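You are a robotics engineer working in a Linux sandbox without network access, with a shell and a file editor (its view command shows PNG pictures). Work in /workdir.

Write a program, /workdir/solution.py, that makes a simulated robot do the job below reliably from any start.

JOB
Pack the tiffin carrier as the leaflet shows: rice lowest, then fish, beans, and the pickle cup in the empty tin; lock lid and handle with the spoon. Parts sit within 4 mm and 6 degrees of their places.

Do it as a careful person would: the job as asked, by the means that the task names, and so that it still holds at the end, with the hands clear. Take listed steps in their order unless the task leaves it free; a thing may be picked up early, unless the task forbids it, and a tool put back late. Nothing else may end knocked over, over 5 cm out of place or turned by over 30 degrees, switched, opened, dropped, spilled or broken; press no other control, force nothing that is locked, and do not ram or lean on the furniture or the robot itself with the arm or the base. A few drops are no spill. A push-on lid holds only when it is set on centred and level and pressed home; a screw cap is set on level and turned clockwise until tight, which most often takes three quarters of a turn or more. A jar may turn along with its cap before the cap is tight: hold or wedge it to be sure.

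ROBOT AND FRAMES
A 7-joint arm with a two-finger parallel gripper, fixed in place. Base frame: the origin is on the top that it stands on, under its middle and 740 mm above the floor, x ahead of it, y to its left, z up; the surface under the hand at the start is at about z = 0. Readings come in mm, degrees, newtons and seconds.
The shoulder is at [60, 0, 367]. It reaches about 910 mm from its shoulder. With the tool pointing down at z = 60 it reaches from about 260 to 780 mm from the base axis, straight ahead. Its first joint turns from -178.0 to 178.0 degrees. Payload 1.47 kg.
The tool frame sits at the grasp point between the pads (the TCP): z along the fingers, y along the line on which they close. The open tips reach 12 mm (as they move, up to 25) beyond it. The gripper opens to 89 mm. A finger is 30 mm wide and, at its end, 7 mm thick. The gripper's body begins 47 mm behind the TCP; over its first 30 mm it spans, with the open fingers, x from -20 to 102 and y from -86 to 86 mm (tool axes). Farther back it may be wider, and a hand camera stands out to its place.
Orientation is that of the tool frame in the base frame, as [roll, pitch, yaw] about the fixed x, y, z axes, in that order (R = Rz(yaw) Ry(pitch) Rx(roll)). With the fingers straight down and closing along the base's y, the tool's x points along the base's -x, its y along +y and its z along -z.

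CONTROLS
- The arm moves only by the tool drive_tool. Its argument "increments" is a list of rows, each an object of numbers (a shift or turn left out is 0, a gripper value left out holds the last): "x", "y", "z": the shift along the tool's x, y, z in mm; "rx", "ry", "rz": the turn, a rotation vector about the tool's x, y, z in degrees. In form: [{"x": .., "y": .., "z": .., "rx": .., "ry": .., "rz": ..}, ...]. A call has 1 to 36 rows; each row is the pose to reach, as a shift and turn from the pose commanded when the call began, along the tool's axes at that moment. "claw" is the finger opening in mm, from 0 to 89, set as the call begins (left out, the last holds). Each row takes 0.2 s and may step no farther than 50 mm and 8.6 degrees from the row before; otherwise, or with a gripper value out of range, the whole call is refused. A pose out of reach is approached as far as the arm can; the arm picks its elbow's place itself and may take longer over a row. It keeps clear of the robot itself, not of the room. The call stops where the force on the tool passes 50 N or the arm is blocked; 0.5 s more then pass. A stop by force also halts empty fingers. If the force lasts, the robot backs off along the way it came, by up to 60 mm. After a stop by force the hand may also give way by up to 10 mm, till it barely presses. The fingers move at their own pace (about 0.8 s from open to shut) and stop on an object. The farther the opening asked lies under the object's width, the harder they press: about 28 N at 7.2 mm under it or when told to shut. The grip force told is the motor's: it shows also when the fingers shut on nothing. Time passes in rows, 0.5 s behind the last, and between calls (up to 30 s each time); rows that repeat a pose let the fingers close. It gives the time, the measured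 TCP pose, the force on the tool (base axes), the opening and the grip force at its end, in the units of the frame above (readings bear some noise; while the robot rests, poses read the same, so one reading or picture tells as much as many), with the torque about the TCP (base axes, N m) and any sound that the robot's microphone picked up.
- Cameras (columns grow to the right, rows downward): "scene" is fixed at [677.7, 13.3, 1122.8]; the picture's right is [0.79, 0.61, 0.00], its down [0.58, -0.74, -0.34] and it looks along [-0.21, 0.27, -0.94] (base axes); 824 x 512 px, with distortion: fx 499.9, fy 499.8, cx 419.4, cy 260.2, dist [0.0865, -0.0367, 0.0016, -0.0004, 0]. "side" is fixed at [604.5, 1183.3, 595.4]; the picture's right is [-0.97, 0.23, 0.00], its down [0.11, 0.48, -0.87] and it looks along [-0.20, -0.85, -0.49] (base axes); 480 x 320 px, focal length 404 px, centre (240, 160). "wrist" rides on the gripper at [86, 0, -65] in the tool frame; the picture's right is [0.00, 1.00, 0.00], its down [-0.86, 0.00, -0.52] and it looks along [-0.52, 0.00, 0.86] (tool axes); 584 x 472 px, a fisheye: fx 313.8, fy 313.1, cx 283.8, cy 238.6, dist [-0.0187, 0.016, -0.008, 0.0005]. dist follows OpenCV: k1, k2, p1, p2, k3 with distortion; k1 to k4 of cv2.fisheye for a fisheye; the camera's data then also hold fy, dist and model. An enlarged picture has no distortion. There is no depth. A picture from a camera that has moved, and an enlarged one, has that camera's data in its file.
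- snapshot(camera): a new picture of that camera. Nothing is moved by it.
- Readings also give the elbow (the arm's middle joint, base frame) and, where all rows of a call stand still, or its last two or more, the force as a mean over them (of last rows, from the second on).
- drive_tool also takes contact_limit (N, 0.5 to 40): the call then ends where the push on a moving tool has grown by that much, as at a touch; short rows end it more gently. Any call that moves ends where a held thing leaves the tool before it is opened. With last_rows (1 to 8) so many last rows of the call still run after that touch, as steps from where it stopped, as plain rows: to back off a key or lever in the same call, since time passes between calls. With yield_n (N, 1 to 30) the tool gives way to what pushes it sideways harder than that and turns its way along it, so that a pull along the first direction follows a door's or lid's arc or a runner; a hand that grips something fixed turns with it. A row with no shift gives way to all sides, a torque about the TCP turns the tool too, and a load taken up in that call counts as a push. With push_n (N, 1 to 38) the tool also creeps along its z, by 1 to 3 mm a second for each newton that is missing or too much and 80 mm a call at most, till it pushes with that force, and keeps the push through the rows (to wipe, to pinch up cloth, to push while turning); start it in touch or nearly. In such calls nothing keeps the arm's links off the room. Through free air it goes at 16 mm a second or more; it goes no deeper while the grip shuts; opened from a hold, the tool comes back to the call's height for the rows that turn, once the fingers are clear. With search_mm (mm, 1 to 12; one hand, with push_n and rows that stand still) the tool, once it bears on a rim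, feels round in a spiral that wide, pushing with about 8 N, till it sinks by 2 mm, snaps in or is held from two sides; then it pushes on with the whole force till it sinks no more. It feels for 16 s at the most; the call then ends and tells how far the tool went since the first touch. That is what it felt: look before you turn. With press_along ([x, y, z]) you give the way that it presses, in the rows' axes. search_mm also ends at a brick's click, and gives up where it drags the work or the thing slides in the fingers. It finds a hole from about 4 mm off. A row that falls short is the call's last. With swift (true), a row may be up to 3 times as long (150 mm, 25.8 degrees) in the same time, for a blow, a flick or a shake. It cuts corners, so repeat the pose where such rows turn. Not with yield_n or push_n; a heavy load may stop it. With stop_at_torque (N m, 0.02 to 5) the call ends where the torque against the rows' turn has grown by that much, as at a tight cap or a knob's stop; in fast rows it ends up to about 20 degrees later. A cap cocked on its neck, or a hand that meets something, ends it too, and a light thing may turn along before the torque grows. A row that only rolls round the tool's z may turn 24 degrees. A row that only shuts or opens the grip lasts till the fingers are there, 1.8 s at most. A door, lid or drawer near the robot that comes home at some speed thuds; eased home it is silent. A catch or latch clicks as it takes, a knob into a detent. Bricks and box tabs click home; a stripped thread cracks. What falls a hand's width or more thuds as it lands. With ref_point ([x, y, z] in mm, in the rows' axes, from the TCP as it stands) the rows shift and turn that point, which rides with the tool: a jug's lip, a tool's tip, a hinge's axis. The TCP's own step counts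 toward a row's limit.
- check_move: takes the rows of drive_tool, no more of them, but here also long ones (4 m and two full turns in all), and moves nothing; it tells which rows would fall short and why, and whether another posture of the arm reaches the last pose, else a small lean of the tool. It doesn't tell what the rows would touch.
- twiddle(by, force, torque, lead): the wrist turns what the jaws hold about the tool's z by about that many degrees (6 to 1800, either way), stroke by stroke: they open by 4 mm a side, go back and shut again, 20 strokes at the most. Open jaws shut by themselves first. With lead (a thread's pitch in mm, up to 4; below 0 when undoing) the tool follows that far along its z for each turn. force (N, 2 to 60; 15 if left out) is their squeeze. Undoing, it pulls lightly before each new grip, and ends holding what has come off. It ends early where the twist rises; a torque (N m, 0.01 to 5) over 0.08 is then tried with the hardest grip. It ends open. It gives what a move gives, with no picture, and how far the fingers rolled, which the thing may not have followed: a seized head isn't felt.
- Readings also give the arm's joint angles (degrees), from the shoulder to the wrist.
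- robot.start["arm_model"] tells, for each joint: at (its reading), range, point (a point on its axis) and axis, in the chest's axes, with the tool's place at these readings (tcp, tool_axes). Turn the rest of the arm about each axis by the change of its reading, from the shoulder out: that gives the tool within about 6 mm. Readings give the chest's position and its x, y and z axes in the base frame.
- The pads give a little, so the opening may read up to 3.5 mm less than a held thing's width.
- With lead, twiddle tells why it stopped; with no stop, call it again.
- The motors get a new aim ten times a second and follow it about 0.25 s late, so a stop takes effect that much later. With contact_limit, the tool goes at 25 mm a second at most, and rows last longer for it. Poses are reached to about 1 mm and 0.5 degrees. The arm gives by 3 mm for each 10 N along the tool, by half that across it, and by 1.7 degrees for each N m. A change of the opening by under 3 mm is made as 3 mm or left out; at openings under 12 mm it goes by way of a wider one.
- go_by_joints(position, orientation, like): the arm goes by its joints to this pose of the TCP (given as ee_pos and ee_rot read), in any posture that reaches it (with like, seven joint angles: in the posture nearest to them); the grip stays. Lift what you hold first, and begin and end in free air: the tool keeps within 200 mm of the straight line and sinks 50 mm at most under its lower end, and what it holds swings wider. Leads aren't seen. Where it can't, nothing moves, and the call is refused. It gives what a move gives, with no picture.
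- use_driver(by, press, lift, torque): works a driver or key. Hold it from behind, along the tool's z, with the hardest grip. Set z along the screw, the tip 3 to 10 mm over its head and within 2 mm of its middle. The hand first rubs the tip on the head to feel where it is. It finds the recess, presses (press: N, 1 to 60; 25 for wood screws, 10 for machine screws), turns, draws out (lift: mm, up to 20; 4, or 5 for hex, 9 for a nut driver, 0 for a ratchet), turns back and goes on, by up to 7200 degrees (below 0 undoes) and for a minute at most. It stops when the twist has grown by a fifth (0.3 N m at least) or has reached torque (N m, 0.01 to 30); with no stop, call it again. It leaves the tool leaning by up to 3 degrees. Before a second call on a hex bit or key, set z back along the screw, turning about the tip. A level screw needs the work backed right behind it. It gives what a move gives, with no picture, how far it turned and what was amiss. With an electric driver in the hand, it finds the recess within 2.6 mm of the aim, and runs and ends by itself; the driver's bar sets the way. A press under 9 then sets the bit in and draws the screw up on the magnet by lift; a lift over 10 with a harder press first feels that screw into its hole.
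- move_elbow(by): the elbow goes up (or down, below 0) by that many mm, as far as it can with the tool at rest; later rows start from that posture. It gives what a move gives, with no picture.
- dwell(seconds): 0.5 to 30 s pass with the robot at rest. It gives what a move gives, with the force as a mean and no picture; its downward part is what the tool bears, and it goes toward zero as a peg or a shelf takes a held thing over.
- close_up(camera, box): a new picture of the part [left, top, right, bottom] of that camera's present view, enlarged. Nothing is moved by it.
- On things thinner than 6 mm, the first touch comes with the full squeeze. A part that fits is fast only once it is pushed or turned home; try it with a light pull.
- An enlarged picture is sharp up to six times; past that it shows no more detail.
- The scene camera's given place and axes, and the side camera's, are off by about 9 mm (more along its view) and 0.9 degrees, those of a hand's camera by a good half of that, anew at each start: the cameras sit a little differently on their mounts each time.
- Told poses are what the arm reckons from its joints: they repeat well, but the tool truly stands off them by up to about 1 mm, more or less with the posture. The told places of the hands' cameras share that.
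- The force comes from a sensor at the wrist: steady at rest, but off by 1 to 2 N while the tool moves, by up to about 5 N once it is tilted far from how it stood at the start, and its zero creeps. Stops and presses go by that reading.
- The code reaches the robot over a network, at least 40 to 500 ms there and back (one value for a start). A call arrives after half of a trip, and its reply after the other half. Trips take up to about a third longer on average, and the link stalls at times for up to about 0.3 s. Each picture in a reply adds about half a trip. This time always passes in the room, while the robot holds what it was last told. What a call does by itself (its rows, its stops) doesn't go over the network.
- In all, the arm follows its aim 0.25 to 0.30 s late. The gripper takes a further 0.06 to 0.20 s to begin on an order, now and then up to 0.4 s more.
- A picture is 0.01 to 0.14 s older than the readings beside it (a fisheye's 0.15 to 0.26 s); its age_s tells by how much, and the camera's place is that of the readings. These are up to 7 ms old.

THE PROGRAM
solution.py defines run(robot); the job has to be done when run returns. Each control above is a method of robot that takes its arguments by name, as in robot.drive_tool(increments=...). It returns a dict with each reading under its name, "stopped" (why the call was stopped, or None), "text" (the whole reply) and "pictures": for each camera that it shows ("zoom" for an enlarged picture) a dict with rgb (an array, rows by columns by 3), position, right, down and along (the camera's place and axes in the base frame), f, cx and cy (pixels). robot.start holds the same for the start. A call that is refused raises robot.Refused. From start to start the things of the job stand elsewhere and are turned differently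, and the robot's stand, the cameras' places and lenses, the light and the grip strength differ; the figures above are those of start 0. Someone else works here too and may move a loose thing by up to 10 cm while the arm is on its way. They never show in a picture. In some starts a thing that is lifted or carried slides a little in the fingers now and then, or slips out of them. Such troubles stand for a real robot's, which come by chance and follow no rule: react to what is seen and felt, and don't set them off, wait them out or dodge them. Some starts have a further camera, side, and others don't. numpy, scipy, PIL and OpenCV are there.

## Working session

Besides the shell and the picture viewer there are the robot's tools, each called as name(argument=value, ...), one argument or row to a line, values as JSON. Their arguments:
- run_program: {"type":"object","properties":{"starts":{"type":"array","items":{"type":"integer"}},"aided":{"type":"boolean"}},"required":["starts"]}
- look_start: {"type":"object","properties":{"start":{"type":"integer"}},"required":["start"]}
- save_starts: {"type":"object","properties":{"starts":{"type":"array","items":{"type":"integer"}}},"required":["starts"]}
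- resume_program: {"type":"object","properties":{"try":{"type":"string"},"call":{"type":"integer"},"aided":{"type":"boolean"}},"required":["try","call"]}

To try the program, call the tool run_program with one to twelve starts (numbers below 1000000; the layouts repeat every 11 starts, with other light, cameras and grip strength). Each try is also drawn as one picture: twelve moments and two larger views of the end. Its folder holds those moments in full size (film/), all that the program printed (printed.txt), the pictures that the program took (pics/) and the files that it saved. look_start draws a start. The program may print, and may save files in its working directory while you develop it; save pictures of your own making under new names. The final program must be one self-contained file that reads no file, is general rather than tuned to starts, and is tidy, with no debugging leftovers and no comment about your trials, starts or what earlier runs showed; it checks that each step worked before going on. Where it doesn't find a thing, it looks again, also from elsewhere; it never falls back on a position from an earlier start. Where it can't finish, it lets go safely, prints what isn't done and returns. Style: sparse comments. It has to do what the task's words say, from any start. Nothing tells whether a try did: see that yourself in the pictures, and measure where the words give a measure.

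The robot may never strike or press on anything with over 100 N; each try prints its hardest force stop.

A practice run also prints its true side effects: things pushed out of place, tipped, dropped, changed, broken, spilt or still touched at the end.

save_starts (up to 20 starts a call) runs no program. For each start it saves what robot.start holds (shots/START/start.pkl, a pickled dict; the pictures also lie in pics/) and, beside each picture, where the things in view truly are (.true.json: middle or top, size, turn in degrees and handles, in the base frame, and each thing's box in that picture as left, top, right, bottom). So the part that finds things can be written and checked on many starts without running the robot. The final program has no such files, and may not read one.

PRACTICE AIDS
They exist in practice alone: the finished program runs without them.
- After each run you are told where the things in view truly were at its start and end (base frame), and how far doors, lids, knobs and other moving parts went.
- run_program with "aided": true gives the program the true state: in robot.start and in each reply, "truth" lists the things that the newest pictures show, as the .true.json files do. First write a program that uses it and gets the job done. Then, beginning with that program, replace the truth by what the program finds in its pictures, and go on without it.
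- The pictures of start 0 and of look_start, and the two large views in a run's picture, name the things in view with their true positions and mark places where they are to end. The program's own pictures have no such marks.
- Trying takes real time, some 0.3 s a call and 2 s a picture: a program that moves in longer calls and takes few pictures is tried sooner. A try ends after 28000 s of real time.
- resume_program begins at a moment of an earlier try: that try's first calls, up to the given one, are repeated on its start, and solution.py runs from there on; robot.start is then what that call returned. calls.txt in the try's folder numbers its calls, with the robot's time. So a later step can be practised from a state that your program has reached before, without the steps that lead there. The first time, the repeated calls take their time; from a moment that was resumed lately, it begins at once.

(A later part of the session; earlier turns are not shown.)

```bash
cd /workdir/runs; for s in 0 1 2 5 6 7; do grep -E "take |grasp|left the tool" 015_start$s/log.txt | awk -v s=$s '/ take /{t=$0; g=""; next} / grasp /{ if(g=="") g=$1" "$2; next} {split(t,a," "); print s, a[4], "take", a[1], a[2], "lifted", g, "slip", $1, $2, $8}' ; done; echo slides; for s in 0 1 2 3 4 5 6 7 9 10; do grep -E " grasp " 015_start$s/log.txt | awk -v s=$s '{split($7,d,"="); if (d[2]>3.5) print s, $0}' | cut -c1-190; done
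```

```text
0 fish take [61 170] lifted  slip [70 188] 6:
0 fish take [61 170] lifted  slip [70 188] out
0 fish take [78 214] lifted [88 232] slip [89 238] 14:
0 cup take [353 916] lifted [363 935] slip [364 940] 8:
1 empty take [125 318] lifted [135 338] slip [136 343] 8:
1 lid take [279 766] lifted [290 790] slip [305 866] 15:
1 lid take [314 895] lifted [324 917] slip [325 923] 12:
1 lid take [406 1190] lifted [416 1212] slip [422 1229] 12:
2 cup take [371 932] lifted [381 950] slip [382 954] 8:
5 cup take [155 410] lifted  slip [164 429] 6:
5 cup take [155 410] lifted  slip [164 429] out
6 beans take [111 330] lifted  slip [121 355] 6:
6 beans take [111 330] lifted  slip [121 355] out
7 cup take [168 422] lifted [178 444] slip [179 451] 18:
slides
0 [288 742] grasp cup v135 0.75 d=4.4 off [ 0.7  0.1  3.7 -0.2 -0.8 -0. ] at [408.4  65.5  15.9  -0.4   0.4  -0.1] ([406.0, 66.0], 15.0, -25.0, 0) F [-0.3 -0.5 -0.6] w 47.6
1 [386 1138] grasp lid v202 0.89 d=19.2 off [  9.8  -1.6   2.2  -5.1 -18.5  -0.4] at [  78.3 -366.8   19.5  158.5   14.   -14.3] ([75.0, -368.0], -8.0, -22.0, 20) F [ 0.8  0.3 -1.2] w 17.6
2 [110 294] grasp beans v48 0.75 d=4.4 off [ 0.6  0.2  2.1  0.5 -2.7 -1.3] at [485.7 191.7 266.9 -63.7   3.1  -0.2] ([486.0, 191.0], 263.0, -63.0, 3) F [-0.4 -0.3 -1.9] w 5.5
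3 [104 281] grasp beans v41 0.80 d=3.9 off [-0.2  1.   1.7 -0.  -0.5 -1.8] at [236.5  51.3  19.   49.5   0.3  -0.1] ([236.0, 52.0], 20.0, 49.0, 0) F [ 0.2 -0.3 -1.9] w 5.6
4 [197 514] grasp cup v84 0.74 d=3.8 off [-4.   0.4  1.9 -0.3  0.6 -0. ] at [ 425.1 -279.1  235.2   80.    -0.1    0.4] ([428.0, -281.0], 236.0, -161.0, 1) F [-0.2  0.3 -0.6] w 47.6
5 [254 684] grasp cup v124 0.71 d=6.9 off [ 2.  -0.9  4.6 -1.  -4.6  0.2] at [506.1 -90.2  14.9  -0.1   3.6  -1. ] ([506.0, -90.0], 13.0, 170.0, 3) F [ 0.3 -0.5 -0.2] w 47.6
6 [143 417] grasp beans v59 0.67 d=19.2 off [-0.7 -0.9 11.8 -5.5  1.1  0.8] at [441.4 117.  252.8 -23.9  -0.4  -5.2] ([441.0, 119.0], 249.0, -23.0, 6) F [-0.6 -0.3 -1.9] w 5.6
6 [177 506] grasp empty v72 0.73 d=6.1 off [ 0.2 -0.1  5.1 -0.4 -1.5 -0.2] at [483.1 143.8 233.1 -23.7   1.7  -0.7] ([484.0, 143.0], 233.0, -24.0, 1) F [-0.8 -0.6 -1. ] w 5.6
6 [251 700] grasp lid v99 0.73 d=4.1 off [ 3.2 -0.5 -0.9 -0.5 -2.7 -1.3] at [493.2 -10.3 268.3 157.2  -1.4   1.9] ([494.0, -10.0], 266.0, 158.0, 2) F [-1.  -0.8 -0.5] w 17.6
6 [281 774] grasp handle v110 0.58 d=5.3 off [-2.6 -0.   3.2  0.6  1.2  0.8] at [727.1 320.3  16.4 166.3   1.2  -0.7] ([726.0, 319.0], 20.0, -13.0, 0) F [-0.7 -0.3 -0.6] w 16.8
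7 [111 286] grasp beans v46 0.77 d=6.0 off [ 1.   0.3  1.8  0.  -4.5 -0.3] at [240.3 306.2 221.    0.8   4.4   0.1] ([241.0, 307.0], 216.0, 1.0, 5) F [ 0.1 -0.3 -2.8] w 5.8
7 [147 367] grasp empty v60 0.68 d=8.8 off [-0.   0.1  8.8 -0.3  0.1 -1.2] at [195.5 259.3 258.8   0.3   0.2   0. ] ([194.0, 260.0], 258.0, 0.0, 1) F [ 0.3 -0.3 -1.6] w 5.8
7 [324 775] grasp spoon v125 0.76 d=16.1 off [-1.1  0.1  0.6 -0.1  5.4 -0.2] at [149.4 374.4 288.    0.2  -5.6   0.1] ([149.0, 375.0], 281.0, 0.0, 5) F [-0.7 -0.2 -1.3] w 29.4
10 [234 568] grasp lid v95 0.72 d=4.1 off [ 2.2 -0.3 -0.6 -1.5  0.1 -1.1] at [370.2 169.3 196.3 105.6   1.2   1.3] ([370.0, 170.0], 194.0, 106.0, 1) F [ 0.3  0.  -0.7] w 17.6
```

```bash
cd /workdir; ls; ls dev src runs | head -150; wc -l src/*.py solution.py
```

```text
dev
pics
runs
shots
solution.py
src
start0
dev:
build.py
bundle.py
cal.py
col.py
dbg.py
ex1.py
ex2.py
ex3.py
ex4.py
ex5.py
ex6.py
ex_base.py
he5.npy
lay.py
meas.py
mont.py
r1.py
r2.py
r3.py
resume.py
sol.py
src_013
t_coarse.py
t_fit.py
t_han.py
t_han2.py
t_hand.py
t_l4.py
t_plan.py
t_plate.py
t_pre.py
t_rest.py
t_route.py
t_sp.py
t_sp2.py
t_sp3.py
t_sp4.py
tv.py
vv.py

runs:
002_start1
003_start3
004_start3
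005_start3
006_start10
007_start3
008_start4
011_start0
012_start0
012_start1
013_start0
013_start1
013_start2
013_start3
014_start2
015_start0
015_start1
015_start10
015_start2
015_start3
015_start4
015_start5
015_start6
015_start7
015_start8
015_start9

src:
a_geom.py
b_shapes.py
c_view.py
d_fit.py
e_plan.py
f_arm.py
g_job.py
   104 src/a_geom.py
   111 src/b_shapes.py
   104 src/c_view.py
   103 src/d_fit.py
   145 src/e_plan.py
   102 src/f_arm.py
   531 src/g_job.py
  1295 solution.py
  2495 total
```

```bash
cd /workdir; cat src/g_job.py
```

```text
# ------------------------------------------------------------------ the job

def hold(x, y, z, depth, yaw=0, lean=0, roll=0):
    """A grip as (awkwardness, tool pose) with the thing's point (x, y, z) between the pads, depth beyond the TCP."""
    return np.hypot(lean, roll) / 40, pose(x, y, z, yaw, lean, 180 + roll) @ pose(z=-depth)


def bowl_grips(yaws, leans, bites):
    """Grips on the spoon's bowl: best deep, and leaning so that the camera sees the tip."""
    return [((11 - bite) / 8 + abs(15 - lean) / 60, hold(BOWL, 0, 7, 25 - bite, yaw, lean)[1])
            for yaw, lean, bite in product(yaws, leans, bites)]


# seat: height in the carrier; then the jaws' opening before, during (asked and read) and after the grip.
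Part = namedtuple('Part', 'seat opening squeeze width release grips')
TIN_GRIPS = [hold(0, y, 45 + abs(lean) / 6, 9, yaw, lean) for y, yaw, lean in product((-47.4, 47.4), (0, 180), (0, 9, -9))]
LEANS = (0, 14, -14, 27, -27)
PARTS = {
    **{name: Part(4 + 40 * i, 26, 0, 5.5, 18, TIN_GRIPS) for i, name in enumerate(('rice', 'fish', 'beans', 'empty'))},
    'cup': Part(129, 68, 45.5, 47.6, 57, [hold(0, 0, 22, 14, *a) for a in product(range(0, 360, 30), LEANS[:3])]),
    'lid': Part(164, 40, 14, 17.6, 34, [hold(0, 0, 20 + abs(lean) / 4, 19, yaw, lean)
                                       for yaw, lean in product(range(0, 360, 30), (0, 12, -12))]),
    'handle': Part(177, 40, 13, 16.8, 34, [hold(0, 0, 52, 14, *a) for a in product((0, 180), LEANS, LEANS)]),
    'spoon': Part(185, 42, 20, 29.4, 42, bowl_grips([0], (15, 8, 0), (11, 8, 6))),
}
SURE = 0.42
SPINS = (0, 60, -60, 120, -120)
UPRIGHTS = SHAPES['frame'].solids[1:]
ON_REST = pose(13, 0, 14.2)
WINDOW = pose(54.7, 0, 193.8)
SPOON_SHIFT = 14.5
SPOON_HOME = WINDOW[0, 3] - TIP - SPOON_SHIFT


def threaded(side, pitch, depth):
    """The spoon on the carrier with its tip depth past the near window; it levels out as it goes in."""
    return pose(yaw=side) @ WINDOW @ pose(pitch=pitch * np.clip(1 - depth / 40, 0, 1)) @ pose(-TIP - depth, 0, -6.25)


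def cheapest(options):
    return min(options, key=lambda option: option[0])


class Job:
    def __init__(self, robot):
        self.robot, self.arm = robot, Arm(robot)
        self.at, self.packed = {}, {}
        self.held, self.grasp = None, None
        self.calibrated = False

    # ---- what is where

    def carrier(self):
        """The frame with what is packed on it."""
        frame = SHAPES['frame']
        top = [name for name in self.packed if name not in ('cup', 'handle', 'spoon')][-1:]
        patches = [(colour, z + PARTS[name].seat, points) for name in top
                   for colour, z, points in SHAPES[name].patches if colour != 'plain']
        top += [name for name in ('handle', 'spoon') if name in self.packed]
        return Shape(np.vstack([frame.edges, *(shifted(SHAPES[name].edges, self.packed[name]) for name in top)]),
                     frame.solids + [s for name, T in self.packed.items() for s in moved(SHAPES[name].solids, T)],
                     patches or frame.patches)

    def shape(self, name):
        return self.carrier() if name == 'frame' else SHAPES[name]

    def solids(self, name):
        return moved(self.shape(name).solids, self.at[name]) if name in self.at else []

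    def load(self):
        return moved(SHAPES[self.held].solids, self.grasp) if self.held else []

    def on_carrier(self, name):
        return name in PARTS and name in self.at and norm(self.at[name][:2, 3] - self.at['frame'][:2, 3]) < 40

    def around(self, *skip, **wishes):
        wishes = {'frame': 30, 'leaflet': 45, 'rest': 15, **wishes}
        return [(STAND, 25)] + [(self.solids(name), wishes.get(name, 25)) for name in self.at if name not in (*skip, self.held)]

    def room(self):
        return Room(self.around(frame=80) + [(TABLE, 18 if self.held else 90)], self.arm.opening, self.load())

    def travel(self, goal):
        self.arm.travel(goal, self.room())

    def candidates(self, view, name):
        shape = self.shape(name)
        others = [other for other in self.at if self.packed and (other == 'frame') != (name == 'frame')]
        return view.search(shape.patches, shape.turns, [s for other in others for s in self.solids(other)],
                           10 * (name == 'spoon'), 8 if name == 'leaflet' else 4)

    def sightings(self, names):
        """Likely places of things in both cameras' pictures, as (score, name, pose)."""
        near, far = ({name: self.candidates(view, name) for name in names}
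                     for view in (self.arm.snapshot(), self.arm.scene()))
        offsets = [near[n][0][1][:3, 3] - far[n][0][1][:3, 3] for n in names if near[n][0][0] > 0.5 < far[n][0][0]]
        offsets = [offset for offset in offsets if norm(offset) < 50]
        offset = pose(*np.median(offsets, 0)) if offsets else np.eye(4)
        self.arm.scene_shift = offset @ self.arm.scene_shift
        return ([(score, name, T) for name in names for score, T in near[name]]
                + [(score, name, offset @ T) for name in names for score, T in far[name]])

    def survey(self, wanted=()):
        """Brings the places of all loose things up to date, from as many lookouts as the wanted ones take."""
        known = dict(self.at)
        fixed = [name for name in known if self.calibrated and (name == 'frame' or self.on_carrier(name))]
        names = [name for name in SHAPES if name not in (*self.packed, *fixed)]
        found = [(0.3 if name in wanted else 0.5, name, known[name]) for name in names if name in known]
        for turn in (-20, 20, -45, 0):
            self.travel(from_polar([polar(known['frame'])[0] + turn, 450, 380, 0, -20, 0])[0])
            self.arm.untangle()
            if self.calibrated and not self.measure('frame'):
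                self.spot('frame')
            for score, name, T in self.sightings(names):
                stayed = self.calibrated and name in known and norm(T[:2, 3] - known[name][:2, 3]) < 25 and score > 0.3
                found.append((score + 0.2, name, known[name]) if stayed else (score, name, T))
            best = {name: (1, self.at[name]) for name in fixed}
            for score, name, T in sorted(found, key=lambda item: -item[0]):
                rivals = [other for n, (_, other) in best.items() if {n, name} != {'spoon', 'rest'}]
                if name not in best and score >= 0.3 and all(norm(T[:2, 3] - other[:2, 3]) > 45 for other in rivals):
                    best[name] = score, T
            self.at.update({name: T for name, (_, T) in best.items()})
            if all(name in best and best[name][0] > 0.5 for name in wanted):
                return

    def viewpoint(self, name, spins=SPINS, angle=14):
        """A tool pose from which the hand camera sees the thing at that angle from the fingers."""
        target = lifted(self.at[name], 110 if name == 'frame' else 25)
        bearing, room, options = polar(target)[0], self.room(), []
        for spin, lean, far in product(spins, (-14, 0, 14, -28), (0, 60)):
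            tool = (pose(*target[:3, 3], bearing + spin, lean, 180) @ pose(pitch=-angle)
                    @ pose(z=-(310 if name == 'frame' else 270) - far) @ pose(pitch=angle) @ pose(*-self.arm.mount[:3, 3]))
            options.append((room.cost(tool) + ((lean + angle) / 45) ** 2 + far / 400, tool))
        return cheapest(options)[1]

    def measure(self, name, rough=False):
        """Fits a thing at rest in a close-up from where the hand is; tells whether it is there."""
        shape, guess, spread = self.shape(name), self.at[name], 5 if rough else 3
        view = self.arm.close_up(apply(guess, shape.edges[:, :3]), 8 + 2 * spread, self.load())
        if name != 'frame':
            view.blockers += moved(UPRIGHTS, self.at['frame']) if self.on_carrier(name) else self.solids('frame')
        if name == 'spoon':
            result = fit_best(view, shape, list(spoon_lies(view, guess)) if rough else [guess],
                              [spread, spread, 3, 3, 2.5, 3], pose(BOWL, 0, 7))
        else:
            if rough and len(shape.turns) == 1 and name != 'cup':
                guess, spread = fit_any_turn(view, shape.edges, shape.solids, guess).pose, 1.5
            result = fit(view, shape.edges, shape.solids, guess, [spread, spread, 0.7, 0, 0, spread * (name != 'cup')])
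            if name == 'frame' and self.packed and result.support > SURE:
                result = fit(view, SHAPES['frame'].edges, shape.solids, result.pose, [1, 1, 0.5, 0, 0, 1])
            result = result._replace(pose=lifted(result.pose, guess[2, 3] - result.pose[2, 3]))
        if result.support > SURE:
            self.at[name] = result.pose
        return result.support > SURE

    def nearby(self, name):
        """Rough poses of what looks like the thing from where the hand is; near its last known place first."""
        found = [(norm(T[:2, 3] - self.at[name][:2, 3]) / 600 - score, T)
                 for score, T in self.candidates(self.arm.snapshot(self.load()), name) if score > 0.2]
        return [T for _, T in sorted(found, key=lambda item: item[0])]

    def spot(self, name):
        last = self.at[name]
        for T in self.nearby(name)[:2]:
            self.at[name] = T
            if self.measure(name, rough=True):
                return True
        self.at[name] = last
        return False

    def find(self, name):
        for spins in (SPINS, SPINS[1:], SPINS[3:]):
            if spins != SPINS:
                self.survey([name])
            if name in self.at:
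                self.travel(self.viewpoint(name, spins))
                if self.on_carrier(name) and self.measure(name) or self.spot(name):
                    return
        raise Trouble(f'the {name} is not to be seen')

    def calibrate(self):
        """Finds how the hand camera really sits on its mount, from views of the bare frame."""
        self.survey(SHAPES)
        shape, shots = SHAPES['frame'], []
        for spin, angle in ((0, 14), (0, 24), (95, 22), (95, 6), (-95, 14)):
            self.travel(self.viewpoint('frame', (spin,), angle))
            guess = self.at['frame'] if shots else [*self.nearby('frame'), self.at['frame']][0]
            view = self.arm.close_up(apply(guess, shape.edges[:, :3]), 25)
            guess = guess if shots else fit_any_turn(view, shape.edges, shape.solids, guess).pose
            result = fit_best(view, shape, [lifted(guess, z) for z in (0, 6, -6, 12, -12, 18, -18)],
                              [6, 6, 3, 0.5, 0.5, 2], pose(z=110))
            if result.support < SURE:
                raise Trouble('the frame is not to be seen')
            self.at['frame'] = pose(*result.pose[:2, 3], 0, heading(result.pose))
            shots.append((view, result))

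        def misses(x):
            rows = [x[:6] / [3, 3, 7, 0.5, 0.5, 0.5]]
            for view, result in shots:
                frame = self.at['frame'] @ pose(x[6], x[7], 0, x[8])
                seen = inv(view.camera) @ result.pose
                error = untwist(inv(frame @ pose(z=110)) @ view.told @ twist(x[:6]) @ seen @ pose(z=110))
                rows.append(error / [0.4, 0.4, 0.6, 0.15, 0.15, 0.2])
            return np.concatenate(rows)
        solution = least_squares(misses, np.zeros(9), loss='soft_l1')
        if np.abs(solution.fun).max() > 8:
            raise Trouble('the frame has moved')
        self.arm.correction = twist(solution.x[:6])
        self.at['frame'] = self.at['frame'] @ pose(*solution.x[6:8], 0, solution.x[8])
        self.calibrated = True

    # ---- taking

    def placing(self, name, grasp):
        """The best way to bring a part held like this to its seat, as (cost, its poses on the carrier in turn)."""
        part, frame = PARTS[name], self.at['frame']
        if name == 'spoon':
            room = Room(self.around(name, frame=10), part.release)
            ways = [(-pitch / 40, [threaded(side, pitch, depth) for depth in (-22, 0, 20, 40, SPOON_HOME)])
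                    for side, pitch in product((0, 180), (0, -8, -15, -22))]
        else:
            room = Room(self.around(name, 'frame') + [(moved(UPRIGHTS, frame), 15)], part.release)
            ways = [(0, [pose(z=z, yaw=yaw) for z in (222, 180, part.seat)])
                    for yaw in range(0, 360, 30 if name == 'cup' else 180)]
        return cheapest((extra + room.cost(*(frame @ T @ inv(grasp) for T in way)), way) for extra, way in ways)

    def pick_cost(self, name, at, grip):
        if self.on_carrier(name):
            obstacles = self.around(name, 'frame') + [(moved(UPRIGHTS, self.at['frame']), 15)]
        else:
            obstacles = self.around(name, rest=5 if name == 'spoon' else 15) + [(TABLE, 4)]
        tool = at @ grip
        return Room(obstacles, PARTS[name].opening).cost(tool, tool @ pose(z=-45), lifted(tool, 20))

    def best_grip(self, name, at):
        options = sorted(((extra + self.pick_cost(name, at, grip), grip) for extra, grip in PARTS[name].grips),
                         key=lambda option: option[0])
        return cheapest((cost + self.placing(name, inv(grip))[0], grip) for cost, grip in options[:12])

    def reach_down(self, name, grip):
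        """Puts the open fingers at their place on the thing, after a last look."""
        arm = self.arm
        arm.grip(PARTS[name].opening)
        self.travel(self.at[name] @ grip @ pose(z=-45))
        if not self.measure(name):
            raise Trouble(f'the {name} has moved')
        goal = self.at[name] @ grip
        arm.settle(goal @ pose(z=-45))
        if not arm.line(goal, 4, contact_limit=4):
            raise Trouble(f'the fingers met something at the {name}')

    def take(self, name, grip):
        arm, part = self.arm, PARTS[name]
        self.reach_down(name, grip)
        arm.grip(part.squeeze)
        self.held, self.grasp = name, inv(grip)
        if not self.still_held():
            self.held = None
            arm.grip(part.opening)
            raise Trouble(f'the fingers missed the {name}')
        arm.line(lifted(arm.tool, 222 - self.at[name][2, 3] if self.on_carrier(name) else 20), 6)
        self.check_grasp()

    def still_held(self):
        part = PARTS[self.held]
        return max((part.squeeze + part.width) / 2, part.width - 3) < self.arm.opening < part.width + 3

    def check_grasp(self):
        """Measures how the part sits in the fingers; gives how far that has changed."""
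        arm, shape = self.arm, SHAPES[self.held]
        if not self.still_held():
            raise Trouble(f'the {self.held} slipped out')
        guess, pads = arm.tool @ self.grasp, arm.tool @ pose(z=14)
        view = arm.close_up(apply(guess, shape.edges[:, :3]), 12)
        view.blockers += self.solids('frame')
        for wide in (1, 3):
            guesses = [lifted(pads @ pose(pitch=pitch, roll=roll) @ inv(pads) @ guess, -drop)
                       for (pitch, roll), drop in product(((0, 0), (5, 0), (-5, 0), (0, 4), (0, -4)), (0, 4, 8))]
            result = fit_best(view, shape, guesses, wide * np.array([1.5, 0.5, 1.5, 1, 1.5, 1]), inv(guess) @ pads)
            if result.support > SURE + 0.12:
                break
        if result.support < SURE:
            raise Trouble(f'the {self.held} is not seen in the fingers')
        self.grasp = inv(arm.tool) @ result.pose
        return norm(apply(guess, shape.edges[:, :3]) - apply(result.pose, shape.edges[:, :3]), axis=1).max()

    def drag_nearer(self, name):
        """Draws a tin that is beyond a proper grip toward the base, with the fingers loosely round its wall."""
        at = self.at[name]
        out = pose(*at[:3, 3], polar(at)[0])
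        options = []
        for yaw, roll in ((90, -26), (-90, 26)):
            grip = inv(at) @ out @ hold(-50, 0, 45, 9, yaw, 0, roll)[1]
            room = Room(self.around(name), PARTS[name].opening, moved(SHAPES[name].solids, inv(grip)))
            for swerve, way in product((0, 20, -20, 40, -40), (130, 100, 70, 45)):
                shift = pose(*(out @ pose(yaw=swerve))[:3, 0] * -way)
                path = [pose(*shift[:3, 3] * part) @ at @ grip for part in (0, 0.5, 1)]
                left = max(0, polar(shift @ at)[1] - 680)
                options.append((room.cost(*path) + left / 30 + abs(swerve) / 200, grip, shift))
        cost, grip, shift = cheapest(options)
        if cost >= BLOCKED:
            raise Trouble(f'the {name} is out of reach')
        self.reach_down(name, grip)
        self.arm.line(shift @ self.arm.tool, 4, contact_limit=8)
        self.arm.line(self.arm.tool @ pose(z=-50), 8)
        self.at[name] = shift @ at

    def return_spoon(self):
        """Lays the spoon on its rest the way round in which it can be taken for locking."""
        self.find('rest')
        homes = [self.at['rest'] @ pose(yaw=yaw) @ ON_REST for yaw in (0, 180)]
        homes = [(self.best_grip('spoon', home)[0], home) for home in homes]
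        cost, grip, home = cheapest(
            (extra + later + self.pick_cost('spoon', self.at['spoon'], grip) + self.pick_cost('spoon', home, grip), grip, home)
            for (extra, grip), (later, home) in product(bowl_grips((0, 180), (14, 7, 0, -7, -14), (11, 6, 4)), homes))
        if cost >= BLOCKED:
            raise Trouble('the spoon is out of reach')
        self.take('spoon', grip)
        self.set_down(home)

    # ---- placing

    def let_go(self, place):
        self.arm.grip(PARTS[self.held].release)
        self.at[self.held], self.held = place, None

    def set_down(self, place):
        arm = self.arm
        self.travel(lifted(place, 20) @ inv(self.grasp))
        with suppress(Trouble):
            self.aim(lifted(place, 20))
        arm.line(lifted(arm.tool, -20.5), 2, contact_limit=3)
        self.let_go(place)
        arm.line(arm.tool @ pose(z=-45), 8)

    def sight(self, above):
        """Measures the frame afresh, from a place near this tool pose where the load doesn't hide it."""
        for attempt in range(3):
            frame, solids, room, options = self.at['frame'], self.solids('frame'), self.room(), []
            points = apply(frame, SHAPES['frame'].edges[::3, :3])
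            for x, y, z in product((20, 50, 80), (-70, -35, 0, 35, 70), (15, 45)):
                tool = above.copy()
                tool[:3, 3] = (pose(*frame[:2, 3], above[2, 3] + z, heading(above)) @ pose(-x, -y))[:3, 3]
                seen = self.arm.preview(tool, self.load()).sees(points, solids).mean()
                options.append((0.3 * room.cost(tool) - 4 * seen + apart(tool, above)[0] / 200, tool))
            self.travel(sorted(options, key=lambda option: option[0])[4 * attempt][1])
            if self.measure('frame') or self.spot('frame'):
                return
        raise Trouble('the frame is not to be seen')

    def aim(self, place, point=(0, 0, 0)):
        """Brings the held part to a pose, following any slide in the fingers; most exactly at this point of it."""
        arm = self.arm
        for _ in range(3):
            arm.settle(place @ inv(self.grasp), 8)
            if self.check_grasp() < 1.2:
                break
        else:
            arm.settle(place @ inv(self.grasp), 8)
        for _ in range(3):
            miss = (place - arm.tool @ self.grasp)[:3] @ [*point, 1]
            if norm(miss) > 0.35 and not arm.line(pose(*miss) @ arm.tool):
                raise Trouble('the arm was stopped')

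    def approach(self, name):
        """Carries the held part to the start of its way into the carrier; gives that way."""
        for _ in range(3):
            frame = self.at['frame']
            cost, way = self.placing(name, self.grasp)
            if cost >= BLOCKED:
                raise Trouble(f'no way to bring the {name} into the carrier')
            self.sight(frame @ (pose(z=250, yaw=heading(way[0])) if name == 'spoon' else way[0]) @ inv(self.grasp))
            self.check_grasp()
            if max(apart(frame, self.at['frame'])) < 10:
                if name == 'spoon':
                    self.travel(self.at['frame'] @ way[0] @ inv(self.grasp))
                self.aim(self.at['frame'] @ way[0])
                return way
        raise Trouble('the frame keeps moving')

    def lower(self, name):
        """Lowers the held part over the uprights onto its seat and lets it go."""
        arm = self.arm
        for _ in range(4):
            seat = self.at['frame'] @ self.approach(name)[-1]
            start, height = arm.tool, seat[2, 3]
            goal = lifted(start, height - (start @ self.grasp)[2, 3])
            for above, step, limit in ((max(165 - height, 8), 3, 4), (8, 5, 4), (-4, 1.5, 5)):
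                if not arm.line(lifted(goal, above), step, contact_limit=limit):
                    break
            if (arm.tool @ self.grasp)[2, 3] > height + 2 or not self.still_held():
                self.check_grasp()
            seated = (arm.tool @ self.grasp)[2, 3] < height + 2
            if seated:
                self.let_go(seat)
            arm.line(lifted(arm.tool, start[2, 3] - arm.tool[2, 3]), 12 if seated else 5)
            if seated:
                return
        raise Trouble(f'the {name} does not go down')

    def lock(self):
        """Slides the held spoon through both windows and lets it go."""
        arm = self.arm
        for rise in (0.5, 2, -1, 0.5):
            way = self.approach('spoon')
            side, pitch = heading(way[-1]), polar(way[0])[4]
            self.sight_window(side)

            def spoon(depth):
                return self.at['frame'] @ threaded(side, pitch, depth)

            def slide(start, end, step, limit):
                force, held = arm.force, inv(spoon(start)) @ arm.tool
                path = [spoon(depth) @ held for depth in np.linspace(start, end, int(abs(end - start) / step) + 2)[1:]]
                return arm.drive(path, contact_limit=limit) and norm((arm.force - force)[:2]) < limit - 0.5
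            for start, end, step in ((-22, -7, 4), (-7, 12, 1.5), (12, 100, 4), (100, 120, 1.5), (120, SPOON_HOME, 2)):
                if start in (-7, 100):
                    self.aim(spoon(start) @ pose(BOWL, pitch=rise / 2.9) @ pose(-BOWL), (TIP, 0, 6))
                if not slide(start, end, step, 3):
                    break
            else:
                arm.line(lifted(arm.tool, -1.2), 1)
                self.let_go(spoon(SPOON_HOME))
                arm.line(arm.tool @ pose(z=-45), 6)
                return
            self.check_grasp()
            tip = inv(self.at['frame'] @ pose(yaw=side) @ WINDOW) @ arm.tool @ self.grasp @ pose(TIP)
            slide(-tip[0, 3], -22, 3, 15)
        raise Trouble('the spoon does not go through')

    def sight_window(self, side):
        """Measures the near window in the same view as the spoon's tip."""
        window = self.at['frame'] @ pose(yaw=side) @ WINDOW
        view = self.arm.close_up(window[None, :3, 3], 32, self.load())
        result = fit(view, SHAPES['frame'].edges, self.carrier().solids, self.at['frame'], [0.3, 1.5, 1, 0, 0, 0], window)
        if result.support > SURE:
            self.at['frame'] = result.pose

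    def check_seat(self, name):
        """Looks at the carrier from above; the part counts as packed only if it sits at its place."""
        shape, seat = SHAPES[name], PARTS[name].seat
        self.at['frame'] = frame = lifted(self.at['frame'], -self.at['frame'][2, 3])
        side = 180 * round((heading(self.at[name]) - heading(frame)) / 180)
        self.packed[name] = seat = pose(z=seat, yaw=side) @ pose(SPOON_SHIFT * (name == 'spoon'))
        try:
            self.travel(self.viewpoint('frame'))
            self.measure('frame')
        finally:
            del self.packed[name]
        place = self.at['frame'] @ seat
        view = self.arm.close_up(apply(place, shape.edges[:, :3]), 30 if name == 'cup' else 12)
        view.blockers += self.solids('frame') if name == 'spoon' else moved(UPRIGHTS, self.at['frame'])
        result = max((fit(view, shape.edges, shape.solids, place, [wide, wide, 0.3, 1, 1, 2 * (name != 'cup')])
                      for wide in (2, 8)), key=lambda r: r.support)
        shift, turn = apart(place, result.pose)
        del self.at[name]
        if result.support > SURE and shift < 3.5 and turn < 5:
            self.packed[name] = seat
        elif result.support > SURE:
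            self.at[name] = result.pose
        return name in self.packed

    # ---- the steps

    def prepare(self):
        arm = self.arm
        arm.line(lifted(arm.tool, 380 - arm.tool[2, 3]), 20)
        score, T = self.candidates(View(self.robot.start['pictures']['scene']), 'frame')[0]
        self.at['frame'] = T if score > 0.5 else pose(*arm.tool[:2, 3])
        self.persist(self.calibrate)

    def pack(self, name):
        if self.on_carrier(name) and self.check_seat(name):
            return
        for _ in range(3):
            self.survey()
            self.find(name)
            if name == 'spoon' and 'rest' in self.at:
                self.spot('rest')
            cost, grip = self.best_grip(name, self.at[name])
            if cost < BLOCKED:
                self.take(name, grip)
                self.lock() if name == 'spoon' else self.lower(name)
                if self.check_seat(name):
                    return
                raise Trouble(f'the {name} does not sit at its place')
            if name == 'spoon':
                self.return_spoon()
            elif PARTS[name].grips is TIN_GRIPS:
                self.drag_nearer(name)
        raise Trouble(f'the {name} is out of reach')

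    def persist(self, step):
        for tries_left in reversed(range(5)):
            try:
                return step()
            except (Trouble, self.robot.Refused) as trouble:
                print(f'Trouble: {trouble}.')
                self.free_hand()
                if not tries_left:
                    raise

    def free_hand(self):
        """Sets down what is still held, if possible where it was taken, and draws the hand back."""
        arm = self.arm
        with suppress(Trouble, self.robot.Refused):
            if self.held and self.still_held():
                self.set_down(self.at[self.held])
        with suppress(Trouble, self.robot.Refused):
            if self.held and self.still_held():
                arm.line(lifted(arm.tool, -(arm.tool @ self.grasp)[2, 3]), 4, contact_limit=3)
        if self.held:
            name, last = self.held, arm.tool @ self.grasp
            self.let_go(pose(*last[:2, 3], 0, heading(last)))
            self.at[name][2, 3] = PARTS[name].seat * self.on_carrier(name)
        with suppress(Trouble, self.robot.Refused):
            backs = np.array([arm.tool @ pose(z=-45 * k) for k in range(6)])
            clearance = self.room().clearance(backs)[:, :-3].min(1)
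            arm.line(backs[np.argmax(np.minimum(clearance, 15))], 8)


def run(robot):
    job = Job(robot)
    try:
        job.prepare()
        for name in PARTS:
            job.persist(lambda: job.pack(name))
        print('The carrier is packed and locked.')
    except (Trouble, robot.Refused) as trouble:
        print(f'Not done ({trouble}):', ', '.join(name for name in PARTS if name not in job.packed))
```

```bash
cd /workdir; cat src/a_geom.py src/b_shapes.py src/c_view.py
```

```text
"""Packs the tiffin carrier: rice, fish, beans, empty tin, pickle cup, lid, handle, spoon.

Lengths are in mm and angles in degrees. Poses are 4x4 matrices. A thing's own frame has
its origin under its middle and its x axis along its ears, uprights or length.
"""
from collections import namedtuple
from contextlib import suppress
from functools import cached_property
from itertools import product

import cv2
import numpy as np
from numpy.linalg import inv, norm
from scipy.optimize import least_squares
from scipy.spatial.transform import Rotation

RANDOM = np.random.default_rng(0)


class Trouble(Exception):
    """A step did not work and has to be begun again."""


# ------------------------------------------------------------------ poses and solids

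def pose(x=0.0, y=0.0, z=0.0, yaw=0.0, pitch=0.0, roll=0.0):
    T = np.eye(4)
    T[:3, :3] = Rotation.from_euler('ZYX', [yaw, pitch, roll], degrees=True).as_matrix()
    T[:3, 3] = x, y, z
    return T


def lifted(T, height):
    return pose(z=height) @ T


def twist(v):
    T = pose(*v[:3])
    T[:3, :3] = Rotation.from_rotvec(v[3:], degrees=True).as_matrix()
    return T


def untwist(T):
    return np.r_[T[:3, 3], Rotation.from_matrix(T[:3, :3]).as_rotvec(degrees=True)]


def apart(A, B):
    """Distance and angle between two poses."""
    v = untwist(inv(A) @ B)
    return norm(v[:3]), norm(v[3:])


def apply(T, points):
    return np.asarray(points, float) @ np.swapaxes(T[..., :3, :3], -1, -2) + T[..., None, :3, 3]


def unit(v):
    return v / norm(v, axis=-1, keepdims=True)


def heading(T):
    return np.degrees(np.arctan2(T[1, 0], T[0, 0]))


def wrap(angle, period=360):
    return (angle + period / 2) % period - period / 2


Solid = namedtuple('Solid', 'at half corner')


def box(x, y, z, corner=0.0, at=np.eye(4)):
    spans = np.array([x, y, z], float)
    return Solid(at @ pose(*spans.mean(1)), np.ptp(spans, axis=1) / 2, corner)


def drum(r, z, at=np.eye(4)):
    return box((-r, r), (-r, r), z, r, at)


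def moved(solids, T):
    return [s._replace(at=T @ s.at) for s in solids]


def circle(r, z, n=72, ry=None, x=0.0):
    a = np.linspace(0, 2 * np.pi, n + 1)
    return np.c_[x + r * np.cos(a), (ry or r) * np.sin(a), np.full(n + 1, z)]


def hull(solid):
    """Points on the top and bottom of a solid."""
    if solid.corner == solid.half[0]:
        return apply(solid.at, np.vstack([circle(solid.corner, z * solid.half[2], 12) for z in (-1, 1)]))
    return apply(solid.at, solid.half * list(product(np.linspace(-1, 1, 5), (-1, 0, 1), (-1, 1))))


def gap(solid, points):
    """Signed distance of points from a box with rounded corners."""
    q = np.abs((points - solid.at[:3, 3]) @ solid.at[:3, :3]) - solid.half

    def join(a, b):
        return np.hypot(np.maximum(a, 0), np.maximum(b, 0)) + np.minimum(np.maximum(a, b), 0)
    return join(join(q[..., 0] + solid.corner, q[..., 1] + solid.corner) - solid.corner, q[..., 2])


# ------------------------------------------------------------------ the things

def level(corners, z):
    return np.c_[corners, np.full(len(corners), z)]


def outline(path, bright=1, offset=0.0, step=2.0):
    """Edge samples (point, tangent, offset, bright); the surface lies left of the path."""
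    path, rows = np.asarray(path, float), []
    for a, b in zip(path, path[1:]):
        n = max(1, round(norm(b - a) / step))
        rows += [[*(a + (b - a) * (i + 0.5) / n), *(b - a) / norm(b - a), offset, bright] for i in range(n)]
    return np.array(rows)


def wire(path, radius, bright=1):
    return np.vstack([outline(path, bright, radius, 4), outline(path[::-1], bright, radius, 4)])


def shifted(edges, T):
    return np.c_[apply(T, edges[:, :3]), edges[:, 3:6] @ T[:3, :3].T, edges[:, 6:]]


def both_ends(*edges):
    edges = np.vstack(edges)
    return np.vstack([edges, shifted(edges, pose(yaw=180))])


def ears(z, start=(49.5, 50), outer=(61.2, 13.4), inner=(58.2, 10.5)):
    def bow(x0, x, y):
        return level([(x0, -y), (x, -y), (x, y), (x0, y)], z)
    return both_ends(outline(bow(start[0], *outer), step=1.5), outline(bow(start[1], *inner)[::-1], step=1.5))


def uprights():
    edges = [outline(level([(53.3, -3), (56.1, -3), (56.1, 3), (53.3, 3), (53.3, -3)], 211.3), step=1)]
    for x, s in product((53.3, 56.1), (-1, 1)):
        edges.append(outline([(x, 9 * s, 10), (x, 9 * s, 170)], 0, step=8))
        edges.append(outline([(x, 9 * s, 170), (x, 9 * s, 201), (x, 3 * s, 211.3)], 0))
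        edges.append(outline([(x, 0, 190.4), (x, 6 * s, 190.4), (x, 6 * s, 197.2), (x, 0, 197.2)], 0))
    return both_ends(*edges)


def bail():
    legs = [wire([(43.8, 11.4 * s, 12), (41.8, 11.6 * s, 31), (33.8, 4.3 * s, 53)], 1.7, 0) for s in (-1, 1)]
    end = shifted(outline(circle(7.2, 0, 24), 0), pose(31, 0, 52.5, pitch=90))
    return both_ends(*legs, end, outline([(-28, 8.5, 52.5), (28, 8.5, 52.5)], 0))


def band(r0, r1):
    return np.vstack([circle(r, 0, 48)[1:, :2] for r in np.linspace(r0, r1, 5)])


def field(x, y, mirror=False):
    points = np.array(list(product(np.linspace(*x, 25), np.linspace(*y, 5))))
    return np.vstack([points, -points]) if mirror else points


def tin(*patches):
    return Shape(np.vstack([wire(circle(48.65, 43.9), 1.4), ears(38.3)]),
                 [drum(50, (0, 44)), box((-61, 61), (-13, 13), (30, 37.5))],
                 [*patches, ('table', 45, band(54, 62))])


def sheet(z):
    return -95 + 148 * z / 265


# edges: for exact fits; solids: for clearance and hiding; patches: colours for the rough search.
Shape = namedtuple('Shape', 'edges solids patches turns', defaults=[(0,)])
BOWL, TIP = 72.4, -93.2
SPOON_SIDE = [(49, 4.6), (-85.5, 4.6), (TIP, 1.9)]
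SHAPES = {
    'frame': Shape(np.vstack([outline(circle(59.9, 4.8), step=5), uprights()]),
                   [drum(60, (0, 3)), *(box((x - 1.4, x + 1.4), (-9, 9), (0, 204)) for x in (-54.7, 54.7))],
                   [('pale', 4, band(5, 45)), ('pale', 4, band(52, 57)), ('table', 4, band(64, 72))]),
    'rice': tin(('pale', 45, band(5, 44)), ('busy', 35, band(3, 25))),
    'fish': tin(('red', 45, band(5, 42))),
    'beans': tin(('green', 45, band(5, 42))),
    'empty': tin(('pale', 45, band(28, 46)), ('plain', 35, band(2, 20))),
    'cup': Shape(wire(circle(22.9, 29, 48), 1.1), [drum(24, (0, 29))],
                 [('red', 30, band(2, 17)), ('table', 30, band(28, 36))]),
    'lid': Shape(np.vstack([outline(circle(50.1, 10), step=4), ears(10.3)]),
                 [drum(50, (0, 9)), box((-61, 61), (-13, 13), (4, 9.5)), drum(9, (9, 25))],
                 [('pale', 10, band(18, 46)), ('dark', 22, band(1, 5)), ('table', 10, band(54, 62))]),
    'handle': Shape(np.vstack([ears(11.6, (0, 0), (61, 13.1), (58.2, 10.8)), bail()]),
                    [box((-61, 61), (-13, 13), (0, 11)), drum(8.6, (-31, 31), pose(z=52.5, pitch=90))],
                    [('dark', 55, field((-28, 28), (-3, 3))), ('table', 12, field((-55, 55), (26, 34), True)),
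                     ('busy', 12, field((45, 60), (-12, 12), True)), ('table', 12, field((68, 76), (-12, 12), True))],
                    range(0, 180, 8)),
    'spoon': Shape(np.vstack([*(outline(circle(22.6 * k, 8, 48, 15.1 * k, BOWL), 0, step=9) for k in (1, 0.93)),
                              outline(level(SPOON_SIDE + [(x, -y) for x, y in SPOON_SIDE[::-1]], 7.5), 0, step=5)]),
                   [box((-94, 50), (-4.5, 4.5), (5, 7)), box((50, 94), (-15, 15), (0, 7), 15)],
                   [('pale', 8, field((58, 86), (-7, 7))), ('pale', 8, field((-88, 48), (-1.5, 1.5))),
                    ('unpale', 8, field((-45, 45), (10, 16), True)), ('table', 8, field((-90, 90), (26, 32), True))],
                   range(0, 360, 4)),
    'rest': Shape(both_ends(outline(level([(50, -19.8), (60, -19.8), (60, 19.8), (50, 19.8), (50, -19.8)], 18.8), 0)),
                  [box((-62.5, 62.5), (-20, 20), (0, 4)), *(box((x - 5, x + 5), (-20, 20), (0, 19.5)) for x in (-55, 55))],
                  [('brown', 10, field((-56, 56), (9, 16), True)), ('table', 10, field((-56, 56), (28, 34), True)),
                   ('table', 10, field((70, 78), (-18, 18), True))],
                  range(0, 180, 6)),
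    'leaflet': Shape(None, [box((-215, 215), (-8, 8), (0, 308), at=pose(y=-95, roll=-29.2)),
                            box((-215, 215), (-40, 4), (0, 268), at=pose(y=97, roll=9.4))],
                     [*((colour, z, field((-200, 200), (sheet(z) - 3, sheet(z) + 3)))
                        for colour, z in (('pale', 10), ('print', 70), ('print', 150), ('pale', 255))),
                      ('table', 0, field((-200, 200), (-115, -105))),
                      *(('unpale', 60, field((s * 220, s * 235), (sheet(60) - 25, sheet(60) + 25))) for s in (-1, 1))],
                     range(0, 360, 4)),
}


# ------------------------------------------------------------------ pictures

UNSEEN = 0.4


def soft(x, width):
    return 0.5 + 0.5 * np.tanh(x / width)


def blur(image, sigma):
    return cv2.GaussianBlur(image, (0, 0), sigma)


def sample(image, uv, outside=0.0):
    uv = np.clip(uv, -9, 9999).astype(np.float32)
    return cv2.remap(image, uv[..., 0], uv[..., 1], cv2.INTER_LINEAR, borderValue=outside)


class View:
    """A picture with its camera, and the solids that stand in the way of it."""

    def __init__(self, picture, correction=np.eye(4), blockers=()):
        self.picture, self.blockers = picture, list(blockers)
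        self.told = pose(*picture['position'])
        self.told[:3, :3] = Rotation.from_matrix(np.c_[picture['right'], picture['down'], picture['along']]).as_matrix()
        self.camera = self.told @ correction
        self.size = np.array(picture['rgb'].shape[1::-1])

    def project(self, points, camera=None):
        p, camera = self.picture, self.camera if camera is None else camera
        X = (points - camera[:3, 3]) @ camera[:3, :3]
        xy = X[..., :2] / np.maximum(X[..., 2:], 1e-3)
        r, k = np.maximum(norm(xy, axis=-1, keepdims=True), 1e-9), p.get('dist')
        if k is not None and p.get('model') == 'fisheye':
            a = np.arctan(r)
            xy = xy / r * a * np.polyval([*k[3::-1], 1], a * a)
        elif k is not None:
            xy = xy * np.polyval([k[1], k[0], 1], np.minimum(r, 1.3) ** 2)
        return xy * [p['f'], p.get('fy', p['f'])] + [p['cx'], p['cy']]

    def sees(self, points, solids=()):
        uv = self.project(points)
        ray = self.camera[:3, 3] - points
        length = norm(ray, axis=1, keepdims=True)
        trail = points[:, None] + (ray / length)[:, None] * np.geomspace(1.5, length, 48, axis=1)
        clear = ((uv > 4) & (uv < self.size - 5)).all(1)
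        for solid in [*solids, *self.blockers]:
            clear &= gap(solid, trail).min(1) > -0.7
        return clear

    @cached_property
    def log(self):
        return np.log(blur(self.picture['rgb'].astype(np.float32), 0.8) + 8)

    @cached_property
    def colours(self):
        """How well each pixel matches each colour; the table sets white balance and exposure."""
        red, light, blue = np.moveaxis(self.log, 2, 0)
        green, warm = light - (red + blue) / 2, (red - blue) / 2
        table = (green > 0.14) & (np.abs(warm) < 0.2)
        if table.any():
            warm, light = warm - np.median(warm[table]), light - np.median(light[table])
        detail = blur(np.abs(light - blur(light, 2)), 2)
        noise = np.median(detail[table]) if table.any() else 0.0
        grey = soft(0.12 - green, 0.04) * soft(0.26 - warm, 0.06)
        maps = dict(table=soft(green - 0.11, 0.04) * soft(0.14 - warm, 0.05),
                    pale=grey * soft(light + 0.3, 0.12),
                    dark=soft(0.16 - green, 0.06) * soft(0.3 - warm, 0.08) * soft(-0.3 - light, 0.15),
                    red=soft(warm - 0.5, 0.12) * soft(0.25 - green, 0.1),
                    brown=soft(warm - 0.25, 0.08) * soft(0.15 - green, 0.06),
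                    green=soft(green - 0.18, 0.08) * soft(warm - 0.13, 0.05),
                    busy=soft(detail - noise - 0.012, 0.012))
        maps.update(unpale=1 - maps['pale'], plain=1 - maps['busy'],
                    print=maps['pale'] * np.minimum(1, 2.5 * blur(maps['busy'], 8)))
        return maps

    def search(self, patches, yaws, solids, z0, cell):
        """The few best places for a pattern of colour patches, as (score, pose)."""
        hidden = np.zeros(self.size[::-1], np.uint8)
        for solid in [*solids, *self.blockers]:
            uv = np.clip(self.project(hull(solid)), -2000, 2000).astype(np.int32)
            cv2.fillConvexPoly(hidden, cv2.convexHull(uv), 1)
        x, y = np.meshgrid(np.arange(-250, 1000, cell), np.arange(-900, 1000, cell))
        plans = [sample(np.where(hidden, UNSEEN, self.colours[colour]).astype(np.float32),
                        self.project(np.dstack([x, y, np.full(x.shape, z0 + z)])), UNSEEN) for colour, z, _ in patches]
        best, turn = np.zeros(x.shape, np.float32), np.zeros(x.shape)
        for yaw in yaws:
            score = 1.0
            for plan, (_, _, points) in zip(plans, patches):
                cells = np.rint(points @ pose(yaw=yaw)[:2, :2].T / cell).astype(int)
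                n = np.abs(cells).max()
                kernel = np.zeros((2 * n + 1, 2 * n + 1), np.float32)
                np.add.at(kernel, (cells[:, 1] + n, cells[:, 0] + n), 1 / len(cells))
                score = score * cv2.filter2D(plan, -1, kernel)
            turn[score > best] = yaw
            best = np.maximum(best, score)
        found = []
        for _ in range(4):
            i = np.unravel_index(best.argmax(), best.shape)
            found.append((float(best[i]), pose(x[i], y[i], z0, turn[i])))
            best[np.hypot(x - x[i], y - y[i]) < 60] = 0
        return found
```

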